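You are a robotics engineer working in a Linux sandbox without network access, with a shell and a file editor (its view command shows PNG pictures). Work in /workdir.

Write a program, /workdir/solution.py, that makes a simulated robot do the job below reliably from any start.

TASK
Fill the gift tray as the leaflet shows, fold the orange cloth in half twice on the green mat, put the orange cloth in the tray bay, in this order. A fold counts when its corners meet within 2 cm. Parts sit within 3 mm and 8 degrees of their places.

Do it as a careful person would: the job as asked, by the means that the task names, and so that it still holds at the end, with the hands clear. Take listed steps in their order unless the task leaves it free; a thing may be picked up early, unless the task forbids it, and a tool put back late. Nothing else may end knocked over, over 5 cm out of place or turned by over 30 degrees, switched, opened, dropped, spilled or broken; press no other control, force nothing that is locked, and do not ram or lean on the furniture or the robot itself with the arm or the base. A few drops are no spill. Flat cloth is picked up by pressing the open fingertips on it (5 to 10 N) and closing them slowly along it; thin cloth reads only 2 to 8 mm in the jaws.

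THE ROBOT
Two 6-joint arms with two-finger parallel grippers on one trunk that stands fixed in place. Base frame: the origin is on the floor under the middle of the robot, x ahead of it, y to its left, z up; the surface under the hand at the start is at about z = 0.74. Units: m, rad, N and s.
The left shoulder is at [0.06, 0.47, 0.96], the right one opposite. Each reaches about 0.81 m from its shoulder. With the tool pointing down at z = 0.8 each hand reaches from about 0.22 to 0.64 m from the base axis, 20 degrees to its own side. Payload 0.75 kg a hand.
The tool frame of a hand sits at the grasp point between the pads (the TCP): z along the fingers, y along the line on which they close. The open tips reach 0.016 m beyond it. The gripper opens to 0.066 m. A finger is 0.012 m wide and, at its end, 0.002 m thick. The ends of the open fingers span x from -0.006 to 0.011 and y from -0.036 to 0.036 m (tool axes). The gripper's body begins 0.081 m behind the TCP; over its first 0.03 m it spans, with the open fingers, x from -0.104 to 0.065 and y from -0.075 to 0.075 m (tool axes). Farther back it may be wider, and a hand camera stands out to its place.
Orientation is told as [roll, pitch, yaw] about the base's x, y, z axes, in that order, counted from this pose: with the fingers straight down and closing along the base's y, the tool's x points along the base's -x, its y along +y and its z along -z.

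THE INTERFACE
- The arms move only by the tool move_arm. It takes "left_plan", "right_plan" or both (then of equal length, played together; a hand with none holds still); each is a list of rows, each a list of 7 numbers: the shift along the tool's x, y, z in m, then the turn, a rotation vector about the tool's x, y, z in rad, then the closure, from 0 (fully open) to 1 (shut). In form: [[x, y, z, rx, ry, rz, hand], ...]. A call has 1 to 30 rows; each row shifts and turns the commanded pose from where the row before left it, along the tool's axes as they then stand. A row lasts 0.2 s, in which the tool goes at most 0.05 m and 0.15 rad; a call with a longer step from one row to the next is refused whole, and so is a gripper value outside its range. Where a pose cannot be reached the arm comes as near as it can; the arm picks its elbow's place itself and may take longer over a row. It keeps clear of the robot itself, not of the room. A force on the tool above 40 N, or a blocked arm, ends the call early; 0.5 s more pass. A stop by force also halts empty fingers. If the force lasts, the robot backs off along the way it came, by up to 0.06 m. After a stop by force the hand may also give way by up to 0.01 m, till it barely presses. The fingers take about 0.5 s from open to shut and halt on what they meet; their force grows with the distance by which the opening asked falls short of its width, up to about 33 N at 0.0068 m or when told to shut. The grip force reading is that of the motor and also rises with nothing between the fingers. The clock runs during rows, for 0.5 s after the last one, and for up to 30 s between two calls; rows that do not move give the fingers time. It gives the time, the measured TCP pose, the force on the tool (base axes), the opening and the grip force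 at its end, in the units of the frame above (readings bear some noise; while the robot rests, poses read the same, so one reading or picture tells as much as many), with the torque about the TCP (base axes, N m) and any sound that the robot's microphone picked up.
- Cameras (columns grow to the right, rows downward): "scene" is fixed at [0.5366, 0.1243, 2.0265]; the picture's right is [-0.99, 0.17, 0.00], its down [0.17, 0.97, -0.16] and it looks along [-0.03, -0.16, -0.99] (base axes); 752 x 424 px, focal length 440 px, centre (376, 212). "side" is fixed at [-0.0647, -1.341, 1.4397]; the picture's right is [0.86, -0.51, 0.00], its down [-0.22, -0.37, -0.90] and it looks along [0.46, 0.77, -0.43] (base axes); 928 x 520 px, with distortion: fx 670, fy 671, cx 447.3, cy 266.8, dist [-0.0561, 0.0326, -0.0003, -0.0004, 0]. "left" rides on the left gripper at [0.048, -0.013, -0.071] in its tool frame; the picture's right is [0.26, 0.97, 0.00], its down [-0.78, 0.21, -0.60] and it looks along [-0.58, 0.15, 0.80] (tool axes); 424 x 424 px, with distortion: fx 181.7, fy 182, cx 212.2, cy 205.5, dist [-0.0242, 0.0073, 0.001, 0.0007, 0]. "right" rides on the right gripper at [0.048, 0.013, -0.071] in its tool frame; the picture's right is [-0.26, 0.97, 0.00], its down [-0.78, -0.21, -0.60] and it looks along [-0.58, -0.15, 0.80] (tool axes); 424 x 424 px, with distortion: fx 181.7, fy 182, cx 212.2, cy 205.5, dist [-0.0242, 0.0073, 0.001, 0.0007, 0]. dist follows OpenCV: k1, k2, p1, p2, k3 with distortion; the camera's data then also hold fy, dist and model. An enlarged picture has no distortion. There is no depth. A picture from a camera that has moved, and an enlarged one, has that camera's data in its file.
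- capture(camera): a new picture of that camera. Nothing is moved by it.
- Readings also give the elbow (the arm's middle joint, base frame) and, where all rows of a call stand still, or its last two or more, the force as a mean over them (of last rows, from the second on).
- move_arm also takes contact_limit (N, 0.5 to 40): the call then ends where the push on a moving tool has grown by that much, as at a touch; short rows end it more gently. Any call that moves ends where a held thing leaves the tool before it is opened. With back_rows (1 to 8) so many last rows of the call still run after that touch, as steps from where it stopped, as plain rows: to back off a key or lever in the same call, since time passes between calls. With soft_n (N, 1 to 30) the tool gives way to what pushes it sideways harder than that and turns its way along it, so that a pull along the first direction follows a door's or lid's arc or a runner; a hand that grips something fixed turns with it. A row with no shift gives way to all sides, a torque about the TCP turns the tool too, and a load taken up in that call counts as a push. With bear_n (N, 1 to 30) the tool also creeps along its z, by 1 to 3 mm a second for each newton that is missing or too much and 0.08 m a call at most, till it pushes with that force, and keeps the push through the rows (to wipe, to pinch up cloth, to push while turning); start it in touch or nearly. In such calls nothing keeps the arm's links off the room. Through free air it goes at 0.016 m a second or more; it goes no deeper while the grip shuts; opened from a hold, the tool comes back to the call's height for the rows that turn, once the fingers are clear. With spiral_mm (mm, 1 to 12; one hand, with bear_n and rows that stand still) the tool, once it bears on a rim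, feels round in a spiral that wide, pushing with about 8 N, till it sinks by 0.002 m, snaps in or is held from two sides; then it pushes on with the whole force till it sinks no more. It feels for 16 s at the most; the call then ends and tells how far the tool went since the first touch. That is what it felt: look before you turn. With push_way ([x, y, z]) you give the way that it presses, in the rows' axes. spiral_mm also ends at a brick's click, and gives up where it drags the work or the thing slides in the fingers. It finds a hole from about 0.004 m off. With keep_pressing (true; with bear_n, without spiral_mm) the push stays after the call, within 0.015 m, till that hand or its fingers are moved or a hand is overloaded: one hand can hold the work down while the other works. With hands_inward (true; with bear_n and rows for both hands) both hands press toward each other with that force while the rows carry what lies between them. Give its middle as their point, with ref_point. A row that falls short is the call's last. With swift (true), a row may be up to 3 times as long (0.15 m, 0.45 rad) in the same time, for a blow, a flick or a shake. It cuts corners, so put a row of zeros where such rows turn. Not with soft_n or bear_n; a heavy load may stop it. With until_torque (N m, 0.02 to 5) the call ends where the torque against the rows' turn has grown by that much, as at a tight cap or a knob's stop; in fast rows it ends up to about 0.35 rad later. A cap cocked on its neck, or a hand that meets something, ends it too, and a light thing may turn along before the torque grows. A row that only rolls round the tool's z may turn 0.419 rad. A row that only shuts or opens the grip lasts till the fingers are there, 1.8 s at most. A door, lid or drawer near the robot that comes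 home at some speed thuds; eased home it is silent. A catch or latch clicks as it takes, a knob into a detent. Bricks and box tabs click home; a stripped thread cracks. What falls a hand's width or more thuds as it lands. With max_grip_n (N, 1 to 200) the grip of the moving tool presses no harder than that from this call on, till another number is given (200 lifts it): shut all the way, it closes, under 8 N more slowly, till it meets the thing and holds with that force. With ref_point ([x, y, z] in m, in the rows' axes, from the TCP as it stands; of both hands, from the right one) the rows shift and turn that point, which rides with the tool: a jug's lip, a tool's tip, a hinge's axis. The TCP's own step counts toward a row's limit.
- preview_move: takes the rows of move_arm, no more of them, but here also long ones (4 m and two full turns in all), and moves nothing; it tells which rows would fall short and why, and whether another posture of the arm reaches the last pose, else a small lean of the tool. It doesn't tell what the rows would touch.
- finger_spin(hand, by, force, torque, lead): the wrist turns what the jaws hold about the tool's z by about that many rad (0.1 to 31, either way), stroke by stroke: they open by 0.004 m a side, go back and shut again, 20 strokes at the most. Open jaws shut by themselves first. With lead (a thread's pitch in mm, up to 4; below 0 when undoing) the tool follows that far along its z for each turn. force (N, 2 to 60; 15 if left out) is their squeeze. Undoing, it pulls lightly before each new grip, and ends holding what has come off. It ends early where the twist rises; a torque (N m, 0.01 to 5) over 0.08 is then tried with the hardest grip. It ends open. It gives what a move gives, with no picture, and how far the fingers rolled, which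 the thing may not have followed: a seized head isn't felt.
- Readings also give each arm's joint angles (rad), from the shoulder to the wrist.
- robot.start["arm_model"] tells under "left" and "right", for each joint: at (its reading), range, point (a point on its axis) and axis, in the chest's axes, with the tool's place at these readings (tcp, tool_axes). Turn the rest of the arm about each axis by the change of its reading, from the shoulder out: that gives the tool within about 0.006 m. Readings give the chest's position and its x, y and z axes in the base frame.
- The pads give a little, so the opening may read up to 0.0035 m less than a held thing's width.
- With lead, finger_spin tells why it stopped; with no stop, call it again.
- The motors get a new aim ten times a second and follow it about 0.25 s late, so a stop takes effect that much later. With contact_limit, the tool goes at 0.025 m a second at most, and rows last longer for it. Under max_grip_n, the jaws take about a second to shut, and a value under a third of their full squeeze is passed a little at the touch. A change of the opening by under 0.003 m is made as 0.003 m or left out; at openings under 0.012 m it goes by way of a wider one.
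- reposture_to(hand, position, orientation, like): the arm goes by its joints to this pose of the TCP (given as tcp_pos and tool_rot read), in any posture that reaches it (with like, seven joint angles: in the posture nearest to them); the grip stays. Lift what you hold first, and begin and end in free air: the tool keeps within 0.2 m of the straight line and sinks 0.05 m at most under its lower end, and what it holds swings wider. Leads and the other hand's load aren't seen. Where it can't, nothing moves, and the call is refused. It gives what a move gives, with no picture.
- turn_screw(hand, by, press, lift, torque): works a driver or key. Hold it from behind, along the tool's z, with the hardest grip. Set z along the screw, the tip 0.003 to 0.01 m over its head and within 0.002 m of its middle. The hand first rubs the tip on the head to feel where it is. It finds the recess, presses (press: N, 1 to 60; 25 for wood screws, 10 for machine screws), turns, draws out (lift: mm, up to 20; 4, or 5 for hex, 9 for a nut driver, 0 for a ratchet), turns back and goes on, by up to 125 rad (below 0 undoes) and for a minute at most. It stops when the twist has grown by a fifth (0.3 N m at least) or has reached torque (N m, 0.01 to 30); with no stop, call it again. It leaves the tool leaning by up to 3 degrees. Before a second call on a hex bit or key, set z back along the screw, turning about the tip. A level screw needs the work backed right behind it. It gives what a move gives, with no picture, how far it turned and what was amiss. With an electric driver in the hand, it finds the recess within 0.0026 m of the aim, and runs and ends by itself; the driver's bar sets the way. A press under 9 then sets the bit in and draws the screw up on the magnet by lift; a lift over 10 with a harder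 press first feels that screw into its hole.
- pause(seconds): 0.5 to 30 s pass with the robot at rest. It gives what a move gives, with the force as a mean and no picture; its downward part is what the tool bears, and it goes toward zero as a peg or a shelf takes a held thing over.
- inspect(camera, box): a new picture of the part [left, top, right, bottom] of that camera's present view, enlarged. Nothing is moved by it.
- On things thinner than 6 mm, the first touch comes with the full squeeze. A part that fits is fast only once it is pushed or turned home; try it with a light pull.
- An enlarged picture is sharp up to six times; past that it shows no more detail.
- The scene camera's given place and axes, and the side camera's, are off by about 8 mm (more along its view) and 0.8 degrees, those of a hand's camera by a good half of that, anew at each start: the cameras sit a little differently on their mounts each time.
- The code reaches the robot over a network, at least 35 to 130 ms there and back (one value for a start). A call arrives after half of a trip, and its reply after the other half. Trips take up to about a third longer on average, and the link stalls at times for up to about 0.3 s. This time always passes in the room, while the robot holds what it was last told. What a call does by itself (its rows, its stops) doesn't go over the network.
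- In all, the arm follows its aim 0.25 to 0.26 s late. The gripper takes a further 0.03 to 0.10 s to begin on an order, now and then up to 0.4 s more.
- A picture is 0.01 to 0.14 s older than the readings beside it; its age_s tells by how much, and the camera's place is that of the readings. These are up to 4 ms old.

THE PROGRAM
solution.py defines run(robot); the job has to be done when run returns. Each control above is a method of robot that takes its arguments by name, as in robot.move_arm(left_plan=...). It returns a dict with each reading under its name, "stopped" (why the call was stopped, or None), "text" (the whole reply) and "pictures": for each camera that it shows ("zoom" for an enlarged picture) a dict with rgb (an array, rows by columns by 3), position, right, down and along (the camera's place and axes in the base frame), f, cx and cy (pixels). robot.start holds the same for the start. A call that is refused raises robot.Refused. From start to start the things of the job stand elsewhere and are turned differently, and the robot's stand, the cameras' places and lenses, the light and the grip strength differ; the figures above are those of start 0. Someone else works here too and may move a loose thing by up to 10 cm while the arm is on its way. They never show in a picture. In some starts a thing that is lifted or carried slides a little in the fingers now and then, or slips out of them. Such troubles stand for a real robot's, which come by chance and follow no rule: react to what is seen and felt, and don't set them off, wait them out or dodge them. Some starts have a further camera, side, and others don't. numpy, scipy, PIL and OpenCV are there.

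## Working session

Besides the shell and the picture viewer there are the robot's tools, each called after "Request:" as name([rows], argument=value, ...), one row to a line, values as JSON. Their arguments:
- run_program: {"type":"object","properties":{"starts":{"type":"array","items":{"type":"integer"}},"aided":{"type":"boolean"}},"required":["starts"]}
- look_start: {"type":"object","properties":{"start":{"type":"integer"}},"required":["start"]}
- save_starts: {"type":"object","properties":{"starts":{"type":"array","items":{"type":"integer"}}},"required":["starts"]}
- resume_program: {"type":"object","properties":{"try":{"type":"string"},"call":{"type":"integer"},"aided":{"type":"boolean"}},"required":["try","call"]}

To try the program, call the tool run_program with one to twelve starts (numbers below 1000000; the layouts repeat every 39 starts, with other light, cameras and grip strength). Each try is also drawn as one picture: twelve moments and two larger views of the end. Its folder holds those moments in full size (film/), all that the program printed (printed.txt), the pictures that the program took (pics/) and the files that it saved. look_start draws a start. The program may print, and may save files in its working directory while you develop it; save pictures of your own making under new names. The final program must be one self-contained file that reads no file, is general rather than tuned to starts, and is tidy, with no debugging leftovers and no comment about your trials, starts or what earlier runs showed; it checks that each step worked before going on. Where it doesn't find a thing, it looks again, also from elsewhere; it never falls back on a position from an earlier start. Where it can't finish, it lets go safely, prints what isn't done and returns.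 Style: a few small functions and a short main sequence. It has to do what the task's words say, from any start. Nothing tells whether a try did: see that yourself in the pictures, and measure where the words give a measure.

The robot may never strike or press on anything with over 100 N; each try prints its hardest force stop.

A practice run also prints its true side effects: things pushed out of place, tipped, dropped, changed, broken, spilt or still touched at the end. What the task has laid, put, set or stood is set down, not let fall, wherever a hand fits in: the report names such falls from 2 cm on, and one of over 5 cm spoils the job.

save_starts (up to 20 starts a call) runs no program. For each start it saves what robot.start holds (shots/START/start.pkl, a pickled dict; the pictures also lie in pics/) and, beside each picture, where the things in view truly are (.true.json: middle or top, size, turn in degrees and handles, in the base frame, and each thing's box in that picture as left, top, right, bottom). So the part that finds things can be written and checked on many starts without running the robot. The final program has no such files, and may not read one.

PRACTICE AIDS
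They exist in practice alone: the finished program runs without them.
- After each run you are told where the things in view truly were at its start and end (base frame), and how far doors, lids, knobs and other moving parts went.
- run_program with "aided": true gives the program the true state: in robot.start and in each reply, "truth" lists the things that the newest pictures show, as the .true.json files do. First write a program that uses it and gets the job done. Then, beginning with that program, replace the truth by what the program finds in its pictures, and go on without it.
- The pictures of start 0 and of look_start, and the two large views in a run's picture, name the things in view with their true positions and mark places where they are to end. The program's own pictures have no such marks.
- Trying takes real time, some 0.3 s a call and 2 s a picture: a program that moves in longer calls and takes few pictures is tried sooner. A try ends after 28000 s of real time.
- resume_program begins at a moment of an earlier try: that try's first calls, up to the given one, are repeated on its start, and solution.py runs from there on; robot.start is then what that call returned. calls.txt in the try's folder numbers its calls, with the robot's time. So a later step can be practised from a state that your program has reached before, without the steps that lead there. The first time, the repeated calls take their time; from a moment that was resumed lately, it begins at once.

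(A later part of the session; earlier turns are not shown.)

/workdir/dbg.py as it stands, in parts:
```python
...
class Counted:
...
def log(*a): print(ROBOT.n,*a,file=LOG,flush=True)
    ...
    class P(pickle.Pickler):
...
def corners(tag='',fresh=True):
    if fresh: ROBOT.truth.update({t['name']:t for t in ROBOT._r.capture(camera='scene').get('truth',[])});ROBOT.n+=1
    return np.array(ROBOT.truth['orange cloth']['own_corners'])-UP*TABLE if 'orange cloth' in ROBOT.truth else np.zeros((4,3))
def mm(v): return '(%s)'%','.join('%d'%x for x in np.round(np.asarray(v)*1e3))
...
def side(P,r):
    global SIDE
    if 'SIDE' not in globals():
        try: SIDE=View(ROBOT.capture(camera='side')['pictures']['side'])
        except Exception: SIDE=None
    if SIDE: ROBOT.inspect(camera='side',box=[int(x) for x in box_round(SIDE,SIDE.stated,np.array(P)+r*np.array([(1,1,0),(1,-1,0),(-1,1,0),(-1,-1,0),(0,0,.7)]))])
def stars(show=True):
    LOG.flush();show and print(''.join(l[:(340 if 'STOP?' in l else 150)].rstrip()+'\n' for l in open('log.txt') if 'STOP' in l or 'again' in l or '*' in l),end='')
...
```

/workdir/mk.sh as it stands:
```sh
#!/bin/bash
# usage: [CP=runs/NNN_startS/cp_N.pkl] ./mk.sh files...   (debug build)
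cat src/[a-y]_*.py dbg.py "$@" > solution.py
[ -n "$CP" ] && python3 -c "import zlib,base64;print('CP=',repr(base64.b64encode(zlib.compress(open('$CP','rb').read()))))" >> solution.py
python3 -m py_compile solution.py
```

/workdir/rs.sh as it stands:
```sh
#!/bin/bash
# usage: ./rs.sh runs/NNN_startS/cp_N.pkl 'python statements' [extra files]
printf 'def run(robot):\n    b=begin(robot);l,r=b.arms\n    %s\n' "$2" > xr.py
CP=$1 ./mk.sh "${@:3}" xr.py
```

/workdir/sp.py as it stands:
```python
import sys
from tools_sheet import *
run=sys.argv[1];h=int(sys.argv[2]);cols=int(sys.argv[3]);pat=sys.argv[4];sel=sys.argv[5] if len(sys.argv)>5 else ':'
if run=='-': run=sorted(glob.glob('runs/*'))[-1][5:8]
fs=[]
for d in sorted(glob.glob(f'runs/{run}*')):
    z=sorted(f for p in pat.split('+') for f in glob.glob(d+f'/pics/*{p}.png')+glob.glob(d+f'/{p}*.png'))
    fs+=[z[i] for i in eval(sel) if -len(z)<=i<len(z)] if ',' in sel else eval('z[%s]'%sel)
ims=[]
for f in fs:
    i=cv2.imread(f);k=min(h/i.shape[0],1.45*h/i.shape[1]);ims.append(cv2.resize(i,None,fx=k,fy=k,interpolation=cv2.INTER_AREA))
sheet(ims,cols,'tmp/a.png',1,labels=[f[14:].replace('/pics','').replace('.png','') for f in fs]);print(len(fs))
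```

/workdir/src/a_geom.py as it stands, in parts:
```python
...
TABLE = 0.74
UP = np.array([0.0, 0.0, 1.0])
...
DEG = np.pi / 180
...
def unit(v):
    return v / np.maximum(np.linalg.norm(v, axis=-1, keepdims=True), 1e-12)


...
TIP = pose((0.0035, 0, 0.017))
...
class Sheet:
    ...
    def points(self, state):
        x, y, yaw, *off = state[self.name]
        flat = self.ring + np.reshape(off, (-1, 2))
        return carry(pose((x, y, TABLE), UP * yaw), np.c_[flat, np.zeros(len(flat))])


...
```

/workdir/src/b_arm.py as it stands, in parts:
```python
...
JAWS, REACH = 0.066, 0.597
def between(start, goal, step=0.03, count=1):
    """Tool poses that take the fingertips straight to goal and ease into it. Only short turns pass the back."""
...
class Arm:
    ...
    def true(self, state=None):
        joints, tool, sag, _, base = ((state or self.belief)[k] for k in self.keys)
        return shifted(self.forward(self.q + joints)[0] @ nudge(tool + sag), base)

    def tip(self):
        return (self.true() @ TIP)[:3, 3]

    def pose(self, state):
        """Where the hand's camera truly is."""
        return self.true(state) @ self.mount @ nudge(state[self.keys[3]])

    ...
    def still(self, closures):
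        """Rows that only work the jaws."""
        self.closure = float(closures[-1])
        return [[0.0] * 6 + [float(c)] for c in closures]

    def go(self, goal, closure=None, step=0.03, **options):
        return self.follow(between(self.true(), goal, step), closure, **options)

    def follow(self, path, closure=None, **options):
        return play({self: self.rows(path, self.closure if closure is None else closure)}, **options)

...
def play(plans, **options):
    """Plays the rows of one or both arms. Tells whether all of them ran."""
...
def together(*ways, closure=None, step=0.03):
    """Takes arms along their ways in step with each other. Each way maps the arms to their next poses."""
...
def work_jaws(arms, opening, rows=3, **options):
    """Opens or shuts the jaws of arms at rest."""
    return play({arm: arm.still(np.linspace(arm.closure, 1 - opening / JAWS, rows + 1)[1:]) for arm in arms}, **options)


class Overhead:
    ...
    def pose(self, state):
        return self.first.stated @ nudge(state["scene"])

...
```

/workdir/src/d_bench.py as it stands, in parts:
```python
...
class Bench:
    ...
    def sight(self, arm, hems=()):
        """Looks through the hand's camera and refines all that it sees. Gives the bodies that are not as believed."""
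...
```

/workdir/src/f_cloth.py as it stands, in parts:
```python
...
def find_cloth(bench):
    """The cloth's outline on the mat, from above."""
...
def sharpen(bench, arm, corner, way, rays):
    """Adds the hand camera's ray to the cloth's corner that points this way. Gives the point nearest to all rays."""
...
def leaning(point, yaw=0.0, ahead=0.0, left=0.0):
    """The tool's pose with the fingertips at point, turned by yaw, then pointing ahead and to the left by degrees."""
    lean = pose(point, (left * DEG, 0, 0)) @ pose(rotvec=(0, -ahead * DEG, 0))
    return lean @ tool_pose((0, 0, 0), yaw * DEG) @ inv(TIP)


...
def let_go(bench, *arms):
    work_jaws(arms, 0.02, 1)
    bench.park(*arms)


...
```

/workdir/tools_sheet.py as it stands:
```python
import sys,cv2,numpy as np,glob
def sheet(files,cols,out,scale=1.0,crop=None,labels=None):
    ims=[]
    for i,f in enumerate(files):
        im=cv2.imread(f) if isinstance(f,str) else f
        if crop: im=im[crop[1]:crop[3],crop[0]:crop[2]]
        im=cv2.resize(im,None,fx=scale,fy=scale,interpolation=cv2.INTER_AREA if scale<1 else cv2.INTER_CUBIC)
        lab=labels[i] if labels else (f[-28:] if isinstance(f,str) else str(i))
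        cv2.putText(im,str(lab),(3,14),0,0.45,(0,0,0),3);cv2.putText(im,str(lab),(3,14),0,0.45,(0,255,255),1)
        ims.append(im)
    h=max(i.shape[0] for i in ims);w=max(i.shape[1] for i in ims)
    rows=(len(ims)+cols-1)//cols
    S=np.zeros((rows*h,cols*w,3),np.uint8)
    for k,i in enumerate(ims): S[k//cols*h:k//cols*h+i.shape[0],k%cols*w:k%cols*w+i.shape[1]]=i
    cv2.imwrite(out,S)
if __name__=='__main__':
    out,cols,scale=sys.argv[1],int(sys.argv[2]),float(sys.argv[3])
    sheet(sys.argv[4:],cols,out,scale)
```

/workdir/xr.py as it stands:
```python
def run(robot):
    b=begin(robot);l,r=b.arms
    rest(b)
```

View /workdir/tmp/a.png

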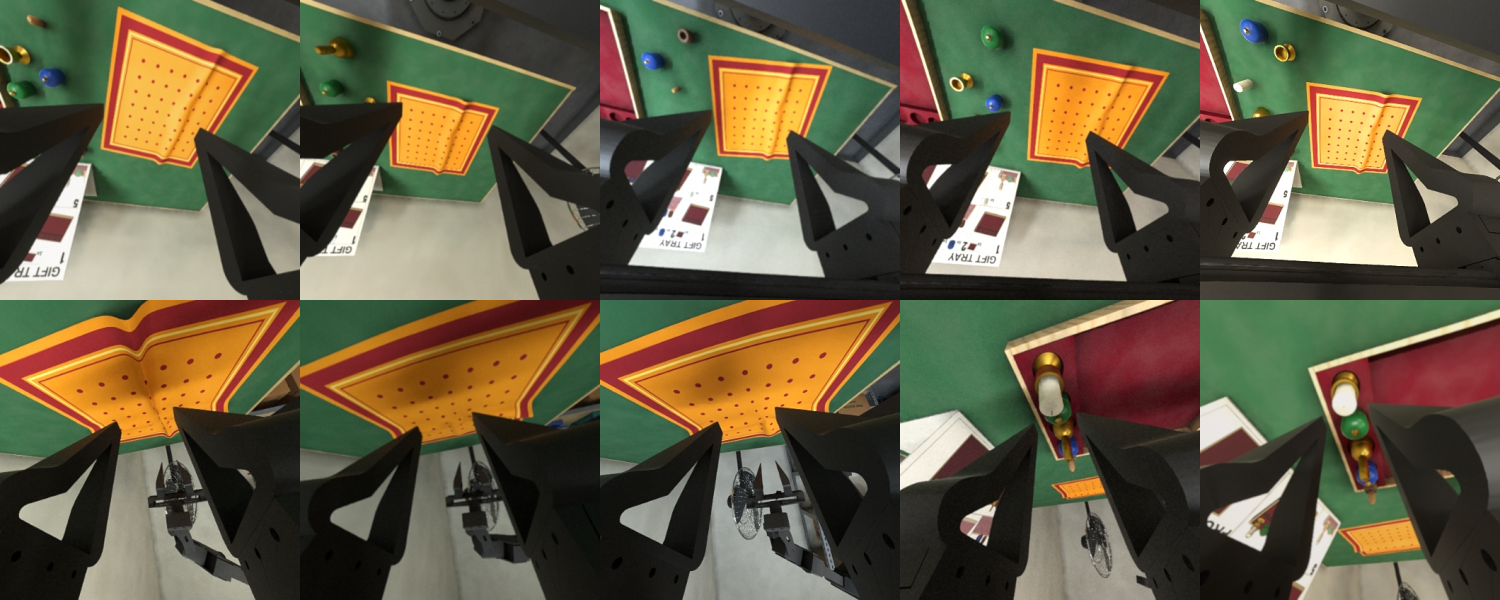

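```bash
cd /workdir; cat > w3.py <<'E'
def kk(b,tag):
    C=corners();log('*',tag,'R',mm(b.right.tip()-UP*TABLE),'C2',mm(C[2]),'C1-C2',mm(C[1]-C[2]),'C3',mm(C[3][:2]),mm(C[0]-C[3]),b.right.opening)
def edge(b,roll=5,along=.09,pin=.025,opening=.04,ahead=0,ways=((0,-.01,.025,5,0),(.01,-.05,.045,30,-10),(.02,-.09,.05,40,-20)),force=3):
    r=b.right;let_go(b,r);sheet=find_cloth(b);P=sheet.points(b.belief);kk(b,'0')
    u=unit(P[4]-P[2]);p=P[2]+along*u+(0,pin,0);c,s=np.cos(roll*DEG),np.sin(roll*DEG);log('* edge',mm(P[2]),mm(P[4]))
    def jaws(w,h=0): return leaning(p+(0,-w/2*c,h+w/2*s),0,ahead,roll)
    r.go(jaws(opening,.1),1-opening/JAWS,step=.04);b.sight(r)
    r.follow(between(r.true(),jaws(opening,.015),.015)+between(jaws(opening,.015),jaws(opening,.002),.004))
    play({r:r.still([r.closure]*3)},bear_n=force)
    h=r.tip()[2]-(jaws(opening)@TIP)[2,3];log('* h',mm([h]))
    for W in np.split(np.r_[np.linspace(opening,0,11)[1:],0,0],2):
        r.follow([jaws(w,h) for w in W],1-W/JAWS,bear_n=force);side([p-(.03,0,0)],.06)
    kk(b,'shut')
    for x,y,z,ro,ah in ways:
        r.go(leaning(p+(x,y,z),0,ah,ro),step=.012);kk(b,'up');side([p+(x-.04,y,z/2)],.08)
    stars()
E
./rs.sh runs/157_start26/cp_236.pkl 'edge(b)' w3.py
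```

```text
(no output)
```

Request:
resume_program(try="runs/157_start26", call=236, aided=true)

```text
start 26: the program ran to its end; ended at 373 s after 23 calls; force stops 0; side effects: gift cloth is still touched; picture: runs/158_start26/film.png
truly, at the start (base frame, m): incense stand middle [0.64, -0.279, 0.757], turned 61.0 degrees; blue powder jar middle [0.573, -0.253, 0.765], turned -34.0 degrees; brass bell middle [0.311, -0.193, 0.779], turned 134.0 degrees; green powder jar middle [0.404, -0.229, 0.765], turned 25.0 degrees; brass candlestick middle [0.429, -0.147, 0.763], turned -25.0 degrees; white candle middle [0.499, -0.204, 0.765], turned -28.0 degrees; stubby incense stick middle [0.668, -0.196, 0.758], turned -98.0 degrees; orange cloth middle [0.529, 0.063, 0.742], its own corners [[0.359, 0.227, 0.74], [0.359, -0.102, 0.74], [0.699, -0.103, 0.74], [0.699, 0.227, 0.74]], 100% lying open; green mat top [0.597, -0.13, 0.74], turned -90.0 degrees; tray bay top [0.415, -0.435, 0.745], turned -90.0 degrees; red-lined gift tray middle [0.446, -0.435, 0.752], turned -90.0 degrees
truly, at the end (base frame, m): incense stand middle [0.562, -0.342, 0.769], turned -12.0 degrees; blue powder jar middle [0.561, -0.382, 0.777], turned -34.0 degrees; brass bell middle [0.562, -0.432, 0.791], turned 135.0 degrees; green powder jar middle [0.561, -0.481, 0.777], turned 25.0 degrees; brass candlestick middle [0.562, -0.528, 0.775], turned -26.0 degrees; white candle middle [0.562, -0.527, 0.807], turned -28.0 degrees; stubby incense stick middle [0.562, -0.342, 0.792], turned 171.0 degrees; orange cloth middle [0.395, 0.059, 0.751], its own corners [[0.313, 0.207, 0.74], [0.362, -0.124, 0.764], [0.295, -0.067, 0.74], [0.335, 0.232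, 0.74]], 41% lying open; green mat top [0.597, -0.13, 0.74], turned -90.0 degrees; tray bay top [0.415, -0.435, 0.745], turned -90.0 degrees; red-lined gift tray middle [0.446, -0.435, 0.752], turned -90.0 degrees; floor fan vanes middle [0.497, 0.734, 0.99], turned to 0.0 degrees (shut 0.0, open 180.0); leaflet middle [0.802, -0.357, 0.873], turned -89.0 degrees
truly, parts that move: floor fan vanes turns from 0 (shut) to 180 (open) degrees: 0 at the start, 0 to 0 on the way, 0 at the end; teal box lid flap turns from 90 (shut) to 0 (open) degrees: 0 at the start, 0 to 0 on the way, 0 at the end
240 * 0 R (235,-617,240) C2 (328,-35,0) C1-C2 (-5,3,0) C3 (316,304) (-7,-1,1) 0.0199
240 * edge (326,-33,740) (456,-21,740)
244 * h (-1)
250 * shut R (417,-1,-1) C2 (336,-33,0) C1-C2 (-3,14,33) C3 (316,304) (-7,0,0) 0.0017
252 * up R (411,-12,11) C2 (327,-36,0) C1-C2 (-1,22,48) C3 (320,303) (-7,-1,1) 0.0017
255 * up R (424,-50,45) C2 (317,-41,0) C1-C2 (34,-38,15) C3 (326,271) (-16,-17,1) 0.0017
258 * up R (434,-90,51) C2 (294,-57,0) C1-C2 (77,-65,11) C3 (335,233) (-22,-25,1) 0.0017
```

```bash
cd /workdir; python3 sp.py - 300 3 zoom '1:'
```

```text
5
```

View /workdir/tmp/a.png

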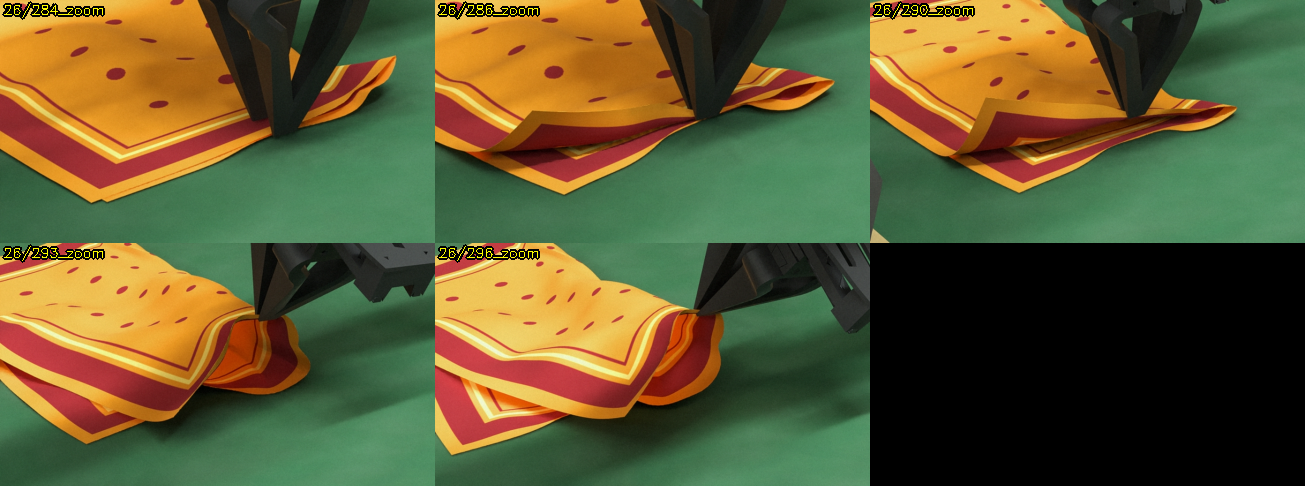

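```bash
cd /workdir; ./rs.sh runs/157_start26/cp_236.pkl 'edge(b,roll=14,along=.075,pin=.022,force=7,ways=((0,-.01,.025,10,0),(.01,-.07,.04,15,-15)))' w3.py
```

```text
(no output)
```

Request:
resume_program(try="runs/157_start26", call=236, aided=true)

```text
start 26: the program ran to its end; ended at 371 s after 20 calls; force stops 1, the hardest at 40 N; side effects: none; picture: runs/159_start26/film.png
truly, at the start (base frame, m): incense stand middle [0.64, -0.279, 0.757], turned 61.0 degrees; blue powder jar middle [0.573, -0.253, 0.765], turned -34.0 degrees; brass bell middle [0.311, -0.193, 0.779], turned 134.0 degrees; green powder jar middle [0.404, -0.229, 0.765], turned 25.0 degrees; brass candlestick middle [0.429, -0.147, 0.763], turned -25.0 degrees; white candle middle [0.499, -0.204, 0.765], turned -28.0 degrees; stubby incense stick middle [0.668, -0.196, 0.758], turned -98.0 degrees; orange cloth middle [0.529, 0.063, 0.742], its own corners [[0.359, 0.227, 0.74], [0.359, -0.102, 0.74], [0.699, -0.103, 0.74], [0.699, 0.227, 0.74]], 100% lying open; green mat top [0.597, -0.13, 0.74], turned -90.0 degrees; tray bay top [0.415, -0.435, 0.745], turned -90.0 degrees; red-lined gift tray middle [0.446, -0.435, 0.752], turned -90.0 degrees
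truly, at the end (base frame, m): incense stand middle [0.562, -0.342, 0.769], turned -12.0 degrees; blue powder jar middle [0.561, -0.382, 0.777], turned -34.0 degrees; brass bell middle [0.562, -0.432, 0.791], turned 135.0 degrees; green powder jar middle [0.561, -0.481, 0.777], turned 25.0 degrees; brass candlestick middle [0.562, -0.528, 0.775], turned -26.0 degrees; white candle middle [0.562, -0.527, 0.807], turned -28.0 degrees; stubby incense stick middle [0.562, -0.342, 0.792], turned 171.0 degrees; orange cloth middle [0.39, 0.139, 0.742], its own corners [[0.31, 0.304, 0.74], [0.322, -0.029, 0.741], [0.329, -0.028, 0.74], [0.317, 0.305, 0.74]], 42% lying open; green mat top [0.597, -0.13, 0.74], turned -90.0 degrees; tray bay top [0.415, -0.435, 0.745], turned -90.0 degrees; red-lined gift tray middle [0.446, -0.435, 0.752], turned -90.0 degrees; floor fan vanes middle [0.497, 0.734, 0.99], turned to 0.0 degrees (shut 0.0, open 180.0)
truly, parts that move: floor fan vanes turns from 0 (shut) to 180 (open) degrees: 0 at the start, 0 to 0 on the way, 0 at the end
240 * 0 R (236,-617,240) C2 (328,-35,0) C1-C2 (-5,3,0) C3 (316,304) (-7,-1,1) 0.0199
240 * edge (326,-33,740) (458,-21,740)
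244 * h (-1)
245 STOP stopped in row 2 (right hand): the force on the tool passed its limit  (250,438,994) (400,-30,756)
250 * shut R (406,-4,0) C2 (338,-28,0) C1-C2 (-6,-2,1) C3 (316,304) (-8,0,1) 0.0
252 * up R (393,-16,9) C2 (329,-28,0) C1-C2 (-7,-1,1) C3 (317,304) (-7,0,1) 0.0
255 * up R (411,-73,42) C2 (329,-28,0) C1-C2 (-7,-1,1) C3 (317,305) (-7,-1,1) 0.0
```

```bash
cd /workdir; python3 sp.py - 300 4 zoom '1:'
```

```text
4
```

View /workdir/tmp/a.png

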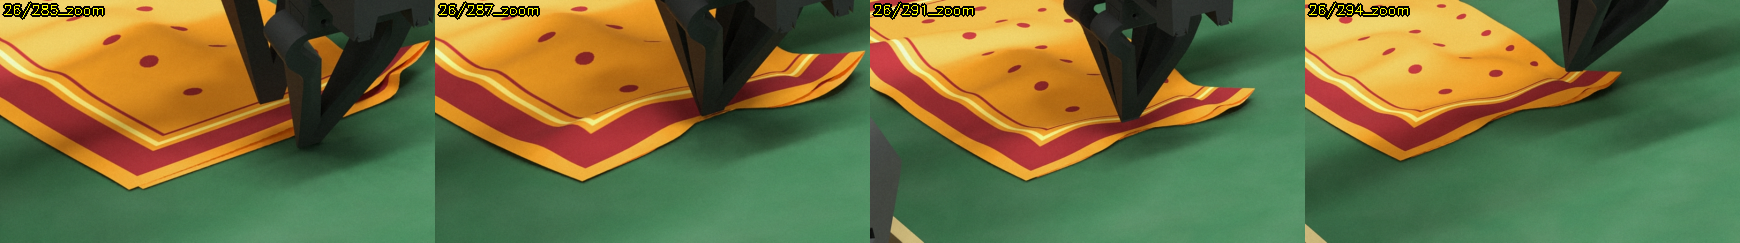

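```bash
cd /workdir; cat >> w3.py <<'E'
def trace(b,dist=.06,gap=.012,ways=((0,-.03,.022,30,-15),(0,-.08,.025,25,-25)),deep=.003,pics=True):
    r=b.right;R=r.tip()*(1,1,0)+UP*TABLE;kk(b,'0')
    def show(t): kk(b,t);pics and side([r.tip()+(-.03,0,0)],.075)
    together({r:leaning(R+(0,0,.016),45,-10,38)},{r:leaning(R+(0,0,.012),0,-15,44)},step=.01);show('twist')
    work_jaws([r],gap,2);r.go(leaning(R+(0,deep,.008),0,-10,44),step=.005);show('open')
    r.go(leaning(R+(-dist,deep,.008),0,0,44),step=.005);show('slid')
    work_jaws([r],0,3);R=r.tip()*(1,1,0)+UP*TABLE
    for x,y,z,ro,ah in ways:
        r.go(leaning(R+(x,y,z),0,ah,ro),step=.012);show('up')
    stars()
E
./rs.sh runs/157_start26/cp_236.pkl 'trace(b)' w3.py
```

```text
(no output)
```

Request:
resume_program(try="runs/157_start26", call=236, aided=true)

```text
start 26: the program ran to its end; ended at 369 s after 19 calls; force stops 0; side effects: gift cloth is still touched; picture: runs/160_start26/film.png
truly, at the start (base frame, m): incense stand middle [0.64, -0.279, 0.757], turned 61.0 degrees; blue powder jar middle [0.573, -0.253, 0.765], turned -34.0 degrees; brass bell middle [0.311, -0.193, 0.779], turned 134.0 degrees; green powder jar middle [0.404, -0.229, 0.765], turned 25.0 degrees; brass candlestick middle [0.429, -0.147, 0.763], turned -25.0 degrees; white candle middle [0.499, -0.204, 0.765], turned -28.0 degrees; stubby incense stick middle [0.668, -0.196, 0.758], turned -98.0 degrees; orange cloth middle [0.529, 0.063, 0.742], its own corners [[0.359, 0.227, 0.74], [0.359, -0.102, 0.74], [0.699, -0.103, 0.74], [0.699, 0.227, 0.74]], 100% lying open; green mat top [0.597, -0.13, 0.74], turned -90.0 degrees; tray bay top [0.415, -0.435, 0.745], turned -90.0 degrees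; red-lined gift tray middle [0.446, -0.435, 0.752], turned -90.0 degrees
truly, at the end (base frame, m): incense stand middle [0.562, -0.342, 0.769], turned -12.0 degrees; blue powder jar middle [0.561, -0.382, 0.777], turned -34.0 degrees; brass bell middle [0.562, -0.432, 0.791], turned 135.0 degrees; green powder jar middle [0.561, -0.481, 0.777], turned 25.0 degrees; brass candlestick middle [0.562, -0.528, 0.775], turned -26.0 degrees; white candle middle [0.562, -0.527, 0.807], turned -28.0 degrees; stubby incense stick middle [0.562, -0.342, 0.792], turned 171.0 degrees; orange cloth middle [0.386, 0.065, 0.746], its own corners [[0.349, 0.241, 0.743], [0.287, -0.067, 0.741], [0.287, -0.065, 0.74], [0.356, 0.242, 0.742]], 39% lying open; green mat top [0.597, -0.13, 0.74], turned -90.0 degrees; tray bay top [0.415, -0.435, 0.745], turned -90.0 degrees; red-lined gift tray middle [0.446, -0.435, 0.752], turned -90.0 degrees; floor fan vanes middle [0.497, 0.734, 0.99], turned to 0.0 degrees (shut 0.0, open 180.0)
truly, parts that move: floor fan vanes turns from 0 (shut) to 180 (open) degrees: 0 at the start, 0 to 0 on the way, 0 at the end
237 * 0 R (446,-1,6) C2 (329,-35,0) C1-C2 (-6,3,0) C3 (316,304) (-7,-1,1) 0.0017
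239 * twist R (447,1,13) C2 (332,-38,0) C1-C2 (11,-1,1) C3 (328,291) (-8,-3,1) 0.0017
244 * open R (443,4,8) C2 (335,-45,0) C1-C2 (10,0,2) C3 (328,291) (-8,-3,1) 0.0115
247 * slid R (388,2,8) C2 (306,-37,0) C1-C2 (1,8,1) C3 (341,298) (-8,-1,1) 0.0118
251 * up R (388,-30,21) C2 (296,-41,0) C1-C2 (-4,5,0) C3 (353,290) (-6,0,0) 0.0017
254 * up R (390,-78,27) C2 (287,-60,0) C1-C2 (-1,-2,1) C3 (356,242) (-6,0,1) 0.0017
```

```bash
cd /workdir; python3 sp.py - 300 3 zoom
```

```text
5
```

View /workdir/tmp/a.png

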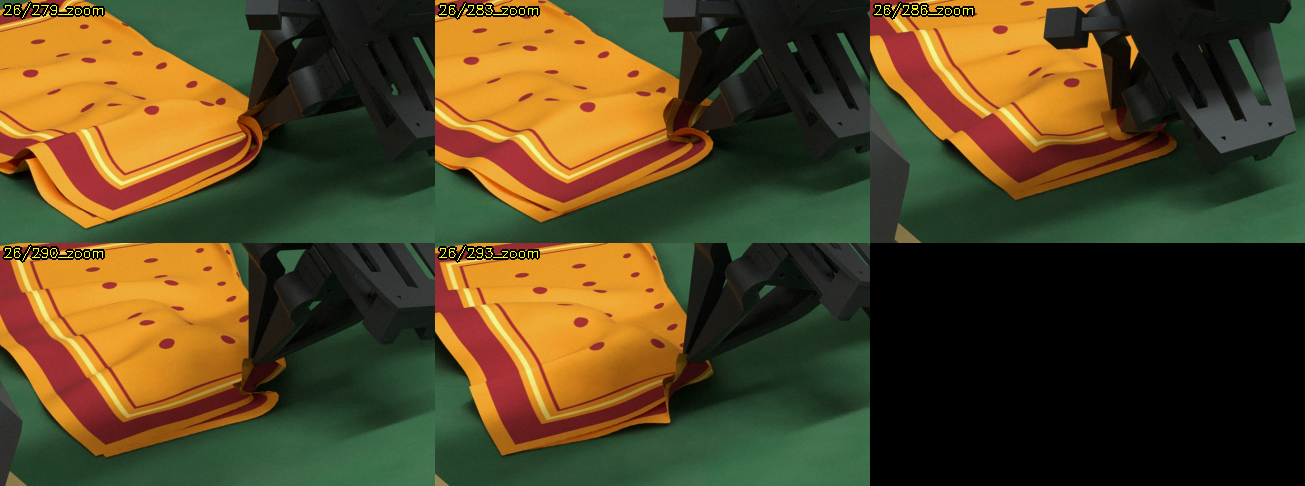

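```bash
cd /workdir; cat >> w3.py <<'E'
def regrip(b,pre,back=.035,deep=.0,op=.035,ways=((0,-.015,.012,10,0),(0,-.05,.022,10,-15),(0,-.08,.025,10,-25)),pics=True):
    r=b.right;R=r.tip()*(1,1,0)+UP*TABLE;kk(b,'0');c,s=np.cos(44*DEG),np.sin(44*DEG)
    def show(t): kk(b,t);pics and side([r.tip()*(1,1,0)+(-.03,0,TABLE+.015)],.075)
    together(*[{r:leaning(R+p,*a)@b.awry} for p,*a in pre],step=.01);show('pre')
    work_jaws([r],.025,2);r.go(r.true()@pose((0,0,-.035)),step=.01)
    def low(w,y,h=.001): return leaning(R+(-back,y,h)+w/2*np.array([0,c,s]),0,0,44)
    together({r:low(op,-.06,.04)},{r:low(op,-.05)},closure=1-op/JAWS,step=.015);kk(b,'free');pics and side([R+(-.04,-.02,.015)],.075)
    r.go(low(op,deep),step=.007);show('in')
    W=np.r_[np.linspace(op,0,8)[1:],0,0];r.follow([low(w,deep,.001+.008*(1-w/op)) for w in W],1-W/JAWS);R=r.tip()*(1,1,0)+UP*TABLE
    for x,y,z,ro,ah in ways:
        r.go(leaning(R+(x,y,z),0,ah,ro),step=.012);show('up')
    stars()
E
./rs.sh runs/157_start26/cp_236.pkl 'regrip(b,[((0,.005,.04),90,0,-20),((-.005,.025,.05),90,0,-40)])' w3.py
```

```text
(no output)
```

Request:
resume_program(try="runs/157_start26", call=236, aided=true)

```text
start 26: the program ran to its end; ended at 368 s after 23 calls; force stops 0; side effects: none; picture: runs/161_start26/film.png
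truly, at the start (base frame, m): incense stand middle [0.64, -0.279, 0.757], turned 61.0 degrees; blue powder jar middle [0.573, -0.253, 0.765], turned -34.0 degrees; brass bell middle [0.311, -0.193, 0.779], turned 134.0 degrees; green powder jar middle [0.404, -0.229, 0.765], turned 25.0 degrees; brass candlestick middle [0.429, -0.147, 0.763], turned -25.0 degrees; white candle middle [0.499, -0.204, 0.765], turned -28.0 degrees; stubby incense stick middle [0.668, -0.196, 0.758], turned -98.0 degrees; orange cloth middle [0.529, 0.063, 0.742], its own corners [[0.359, 0.227, 0.74], [0.359, -0.102, 0.74], [0.699, -0.103, 0.74], [0.699, 0.227, 0.74]], 100% lying open; green mat top [0.597, -0.13, 0.74], turned -90.0 degrees; tray bay top [0.415, -0.435, 0.745], turned -90.0 degrees; red-lined gift tray middle [0.446, -0.435, 0.752], turned -90.0 degrees
truly, at the end (base frame, m): incense stand middle [0.562, -0.342, 0.769], turned -12.0 degrees; blue powder jar middle [0.561, -0.382, 0.777], turned -34.0 degrees; brass bell middle [0.562, -0.432, 0.791], turned 135.0 degrees; green powder jar middle [0.561, -0.481, 0.777], turned 25.0 degrees; brass candlestick middle [0.562, -0.528, 0.775], turned -26.0 degrees; white candle middle [0.562, -0.527, 0.807], turned -28.0 degrees; stubby incense stick middle [0.562, -0.342, 0.792], turned 171.0 degrees; orange cloth middle [0.371, 0.07, 0.747], its own corners [[0.334, 0.248, 0.741], [0.275, -0.036, 0.74], [0.286, -0.034, 0.74], [0.34, 0.246, 0.74]], 39% lying open; green mat top [0.597, -0.13, 0.74], turned -90.0 degrees; tray bay top [0.415, -0.435, 0.745], turned -90.0 degrees; red-lined gift tray middle [0.446, -0.435, 0.752], turned -90.0 degrees; floor fan vanes middle [0.497, 0.734, 0.99], turned to 0.0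 degrees (shut 0.0, open 180.0)
truly, parts that move: floor fan vanes turns from 0 (shut) to 180 (open) degrees: 0 at the start, 0 to 0 on the way, 0 at the end
237 * 0 R (446,-1,6) C2 (329,-35,0) C1-C2 (-6,3,0) C3 (316,304) (-7,-1,1) 0.0017
239 * pre R (381,-70,49) C2 (310,-43,0) C1-C2 (-12,1,0) C3 (342,250) (-5,1,1) 0.0017
245 * free R (412,-37,14) C2 (294,-40,0) C1-C2 (-13,1,0) C3 (340,246) (-6,1,0) 0.0347
248 * in R (413,10,13) C2 (291,-37,0) C1-C2 (-12,-1,1) C3 (340,246) (-6,2,1) 0.0347
252 * up R (410,-18,15) C2 (287,-34,0) C1-C2 (-11,-2,0) C3 (340,246) (-6,2,1) 0.0
255 * up R (409,-51,23) C2 (286,-34,0) C1-C2 (-11,-2,0) C3 (340,246) (-6,2,1) 0.0
258 * up R (406,-80,25) C2 (286,-34,0) C1-C2 (-11,-2,0) C3 (340,246) (-6,2,1) 0.0
```

```bash
cd /workdir; python3 sp.py - 300 3 zoom
```

```text
6
```

View /workdir/tmp/a.png

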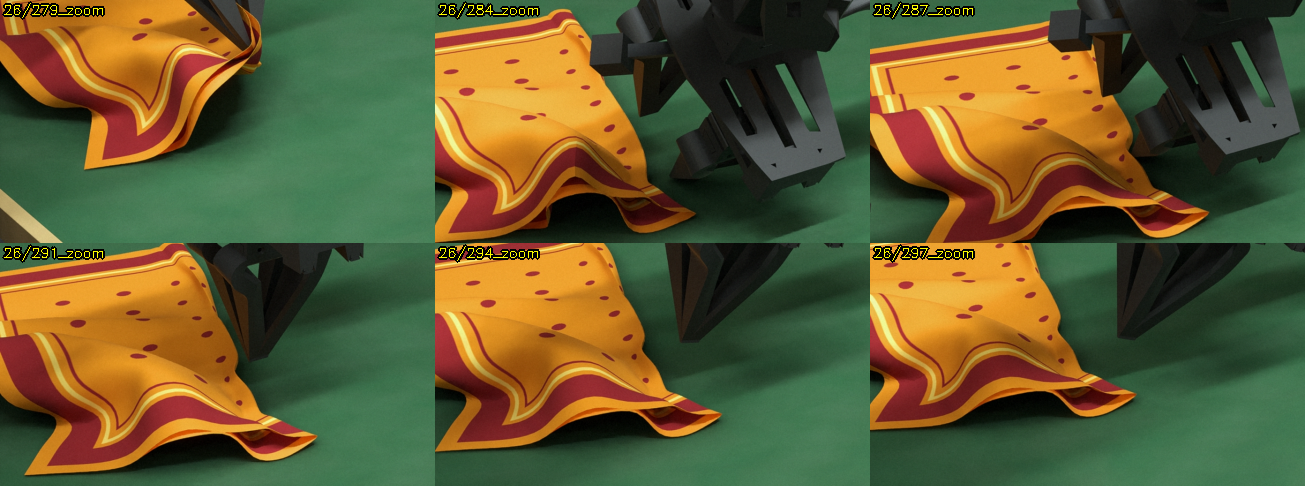

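```bash
cd /workdir; cat >> w3.py <<'E'
def arch(b,pre,at=.06,deep=.022,op=.04,ways=((0,-.01,.015,25,0),(.025,-.04,.025,20,-15),(.04,-.06,.03,20,-25)),pics=True):
    r=b.right;R=r.tip()*(1,1,0)+UP*TABLE;kk(b,'0');c,s=np.cos(44*DEG),np.sin(44*DEG)
    def show(t): kk(b,t);pics and side([r.tip()*(1,1,0)+(-.04,0,TABLE+.015)],.085)
    together(*[{r:leaning(R+p,*a)} for p,*a in pre],step=.01);show('pre');R=r.tip()*(1,1,0)+UP*TABLE
    work_jaws([r],.02,2);r.go(r.true()@pose((0,0,-.035)),step=.01)
    def low(p,w,y,h=.001): return leaning(p+(0,y,h)+w/2*np.array([0,c,s]),0,0,44)
    r.go(low(R+(-.04,0,0),op,-.07,.06),1-op/JAWS,step=.02);b.sight(r)
    K=sharpen(b,r,R+(-.11,-.01,0),(-1,-1,0),[]);log('* K',mm(K));K[2]=TABLE
    u=unit(R+(0,-.022,0)-K);p=K+at*u+(0,deep,0)
    r.go(low(p,op,-.045),step=.015);kk(b,'free');pics and side([p+UP*.015],.085)
    r.go(low(p,op,0),step=.007);show('in')
    W=np.r_[np.linspace(op,0,8)[1:],0,0];r.follow([low(p,w,0,.001+.012*(1-w/op)) for w in W],1-W/JAWS)
    for x,y,z,ro,ah in ways:
        r.go(leaning(p+(x,y,z),0,ah,ro),step=.012);show('up')
    stars()
E
./rs.sh runs/157_start26/cp_236.pkl 'arch(b,[((0,-.03,.045),70,-15,35),((-.012,-.04,.03),55,-30,35),((-.022,-.045,.01),50,-35,35)])' w3.py
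```

```text
(no output)
```

Request:
resume_program(try="runs/157_start26", call=236, aided=true)

```text
start 26: the program ran to its end; ended at 369 s after 26 calls; force stops 0; side effects: none; picture: runs/162_start26/film.png
truly, at the start (base frame, m): incense stand middle [0.64, -0.279, 0.757], turned 61.0 degrees; blue powder jar middle [0.573, -0.253, 0.765], turned -34.0 degrees; brass bell middle [0.311, -0.193, 0.779], turned 134.0 degrees; green powder jar middle [0.404, -0.229, 0.765], turned 25.0 degrees; brass candlestick middle [0.429, -0.147, 0.763], turned -25.0 degrees; white candle middle [0.499, -0.204, 0.765], turned -28.0 degrees; stubby incense stick middle [0.668, -0.196, 0.758], turned -98.0 degrees; orange cloth middle [0.529, 0.063, 0.742], its own corners [[0.359, 0.227, 0.74], [0.359, -0.102, 0.74], [0.699, -0.103, 0.74], [0.699, 0.227, 0.74]], 100% lying open; green mat top [0.597, -0.13, 0.74], turned -90.0 degrees; tray bay top [0.415, -0.435, 0.745], turned -90.0 degrees; red-lined gift tray middle [0.446, -0.435, 0.752], turned -90.0 degrees
truly, at the end (base frame, m): incense stand middle [0.562, -0.342, 0.769], turned -12.0 degrees; blue powder jar middle [0.561, -0.382, 0.777], turned -34.0 degrees; brass bell middle [0.562, -0.432, 0.791], turned 135.0 degrees; green powder jar middle [0.561, -0.481, 0.777], turned 25.0 degrees; brass candlestick middle [0.562, -0.528, 0.775], turned -26.0 degrees; white candle middle [0.562, -0.527, 0.807], turned -28.0 degrees; stubby incense stick middle [0.562, -0.342, 0.792], turned 171.0 degrees; orange cloth middle [0.399, 0.1, 0.742], its own corners [[0.334, 0.272, 0.741], [0.323, -0.061, 0.757], [0.323, -0.066, 0.74], [0.341, 0.272, 0.74]], 42% lying open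; green mat top [0.597, -0.13, 0.74], turned -90.0 degrees; tray bay top [0.415, -0.435, 0.745], turned -90.0 degrees; red-lined gift tray middle [0.446, -0.435, 0.752], turned -90.0 degrees; floor fan vanes middle [0.497, 0.734, 0.99], turned to 0.0 degrees (shut 0.0, open 180.0); leaflet middle [0.802, -0.357, 0.873], turned -89.0 degrees
truly, parts that move: floor fan vanes turns from 0 (shut) to 180 (open) degrees: 0 at the start, 0 to 0 on the way, 0 at the end
237 * 0 R (446,-1,6) C2 (329,-35,0) C1-C2 (-6,3,0) C3 (316,304) (-7,-1,1) 0.0017
239 * pre R (434,-39,46) C2 (327,-60,0) C1-C2 (-4,0,0) C3 (342,272) (-7,0,1) 0.0017
246 * K (318,-59,736)
248 * free R (379,-66,19) C2 (318,-66,0) C1-C2 (-4,2,0) C3 (342,272) (-8,-1,1) 0.0395
251 * in R (386,-30,15) C2 (327,-64,0) C1-C2 (-3,4,7) C3 (341,272) (-7,0,1) 0.0395
255 * up R (381,-50,15) C2 (323,-66,0) C1-C2 (0,5,17) C3 (341,272) (-7,0,1) 0.0
258 * up R (407,-81,28) C2 (323,-66,0) C1-C2 (0,5,17) C3 (341,272) (-7,0,1) 0.0
261 * up R (418,-99,30) C2 (323,-66,0) C1-C2 (0,5,17) C3 (341,272) (-7,0,1) 0.0
```

```bash
cd /workdir; python3 sp.py - 300 3 zoom
```

```text
6
```

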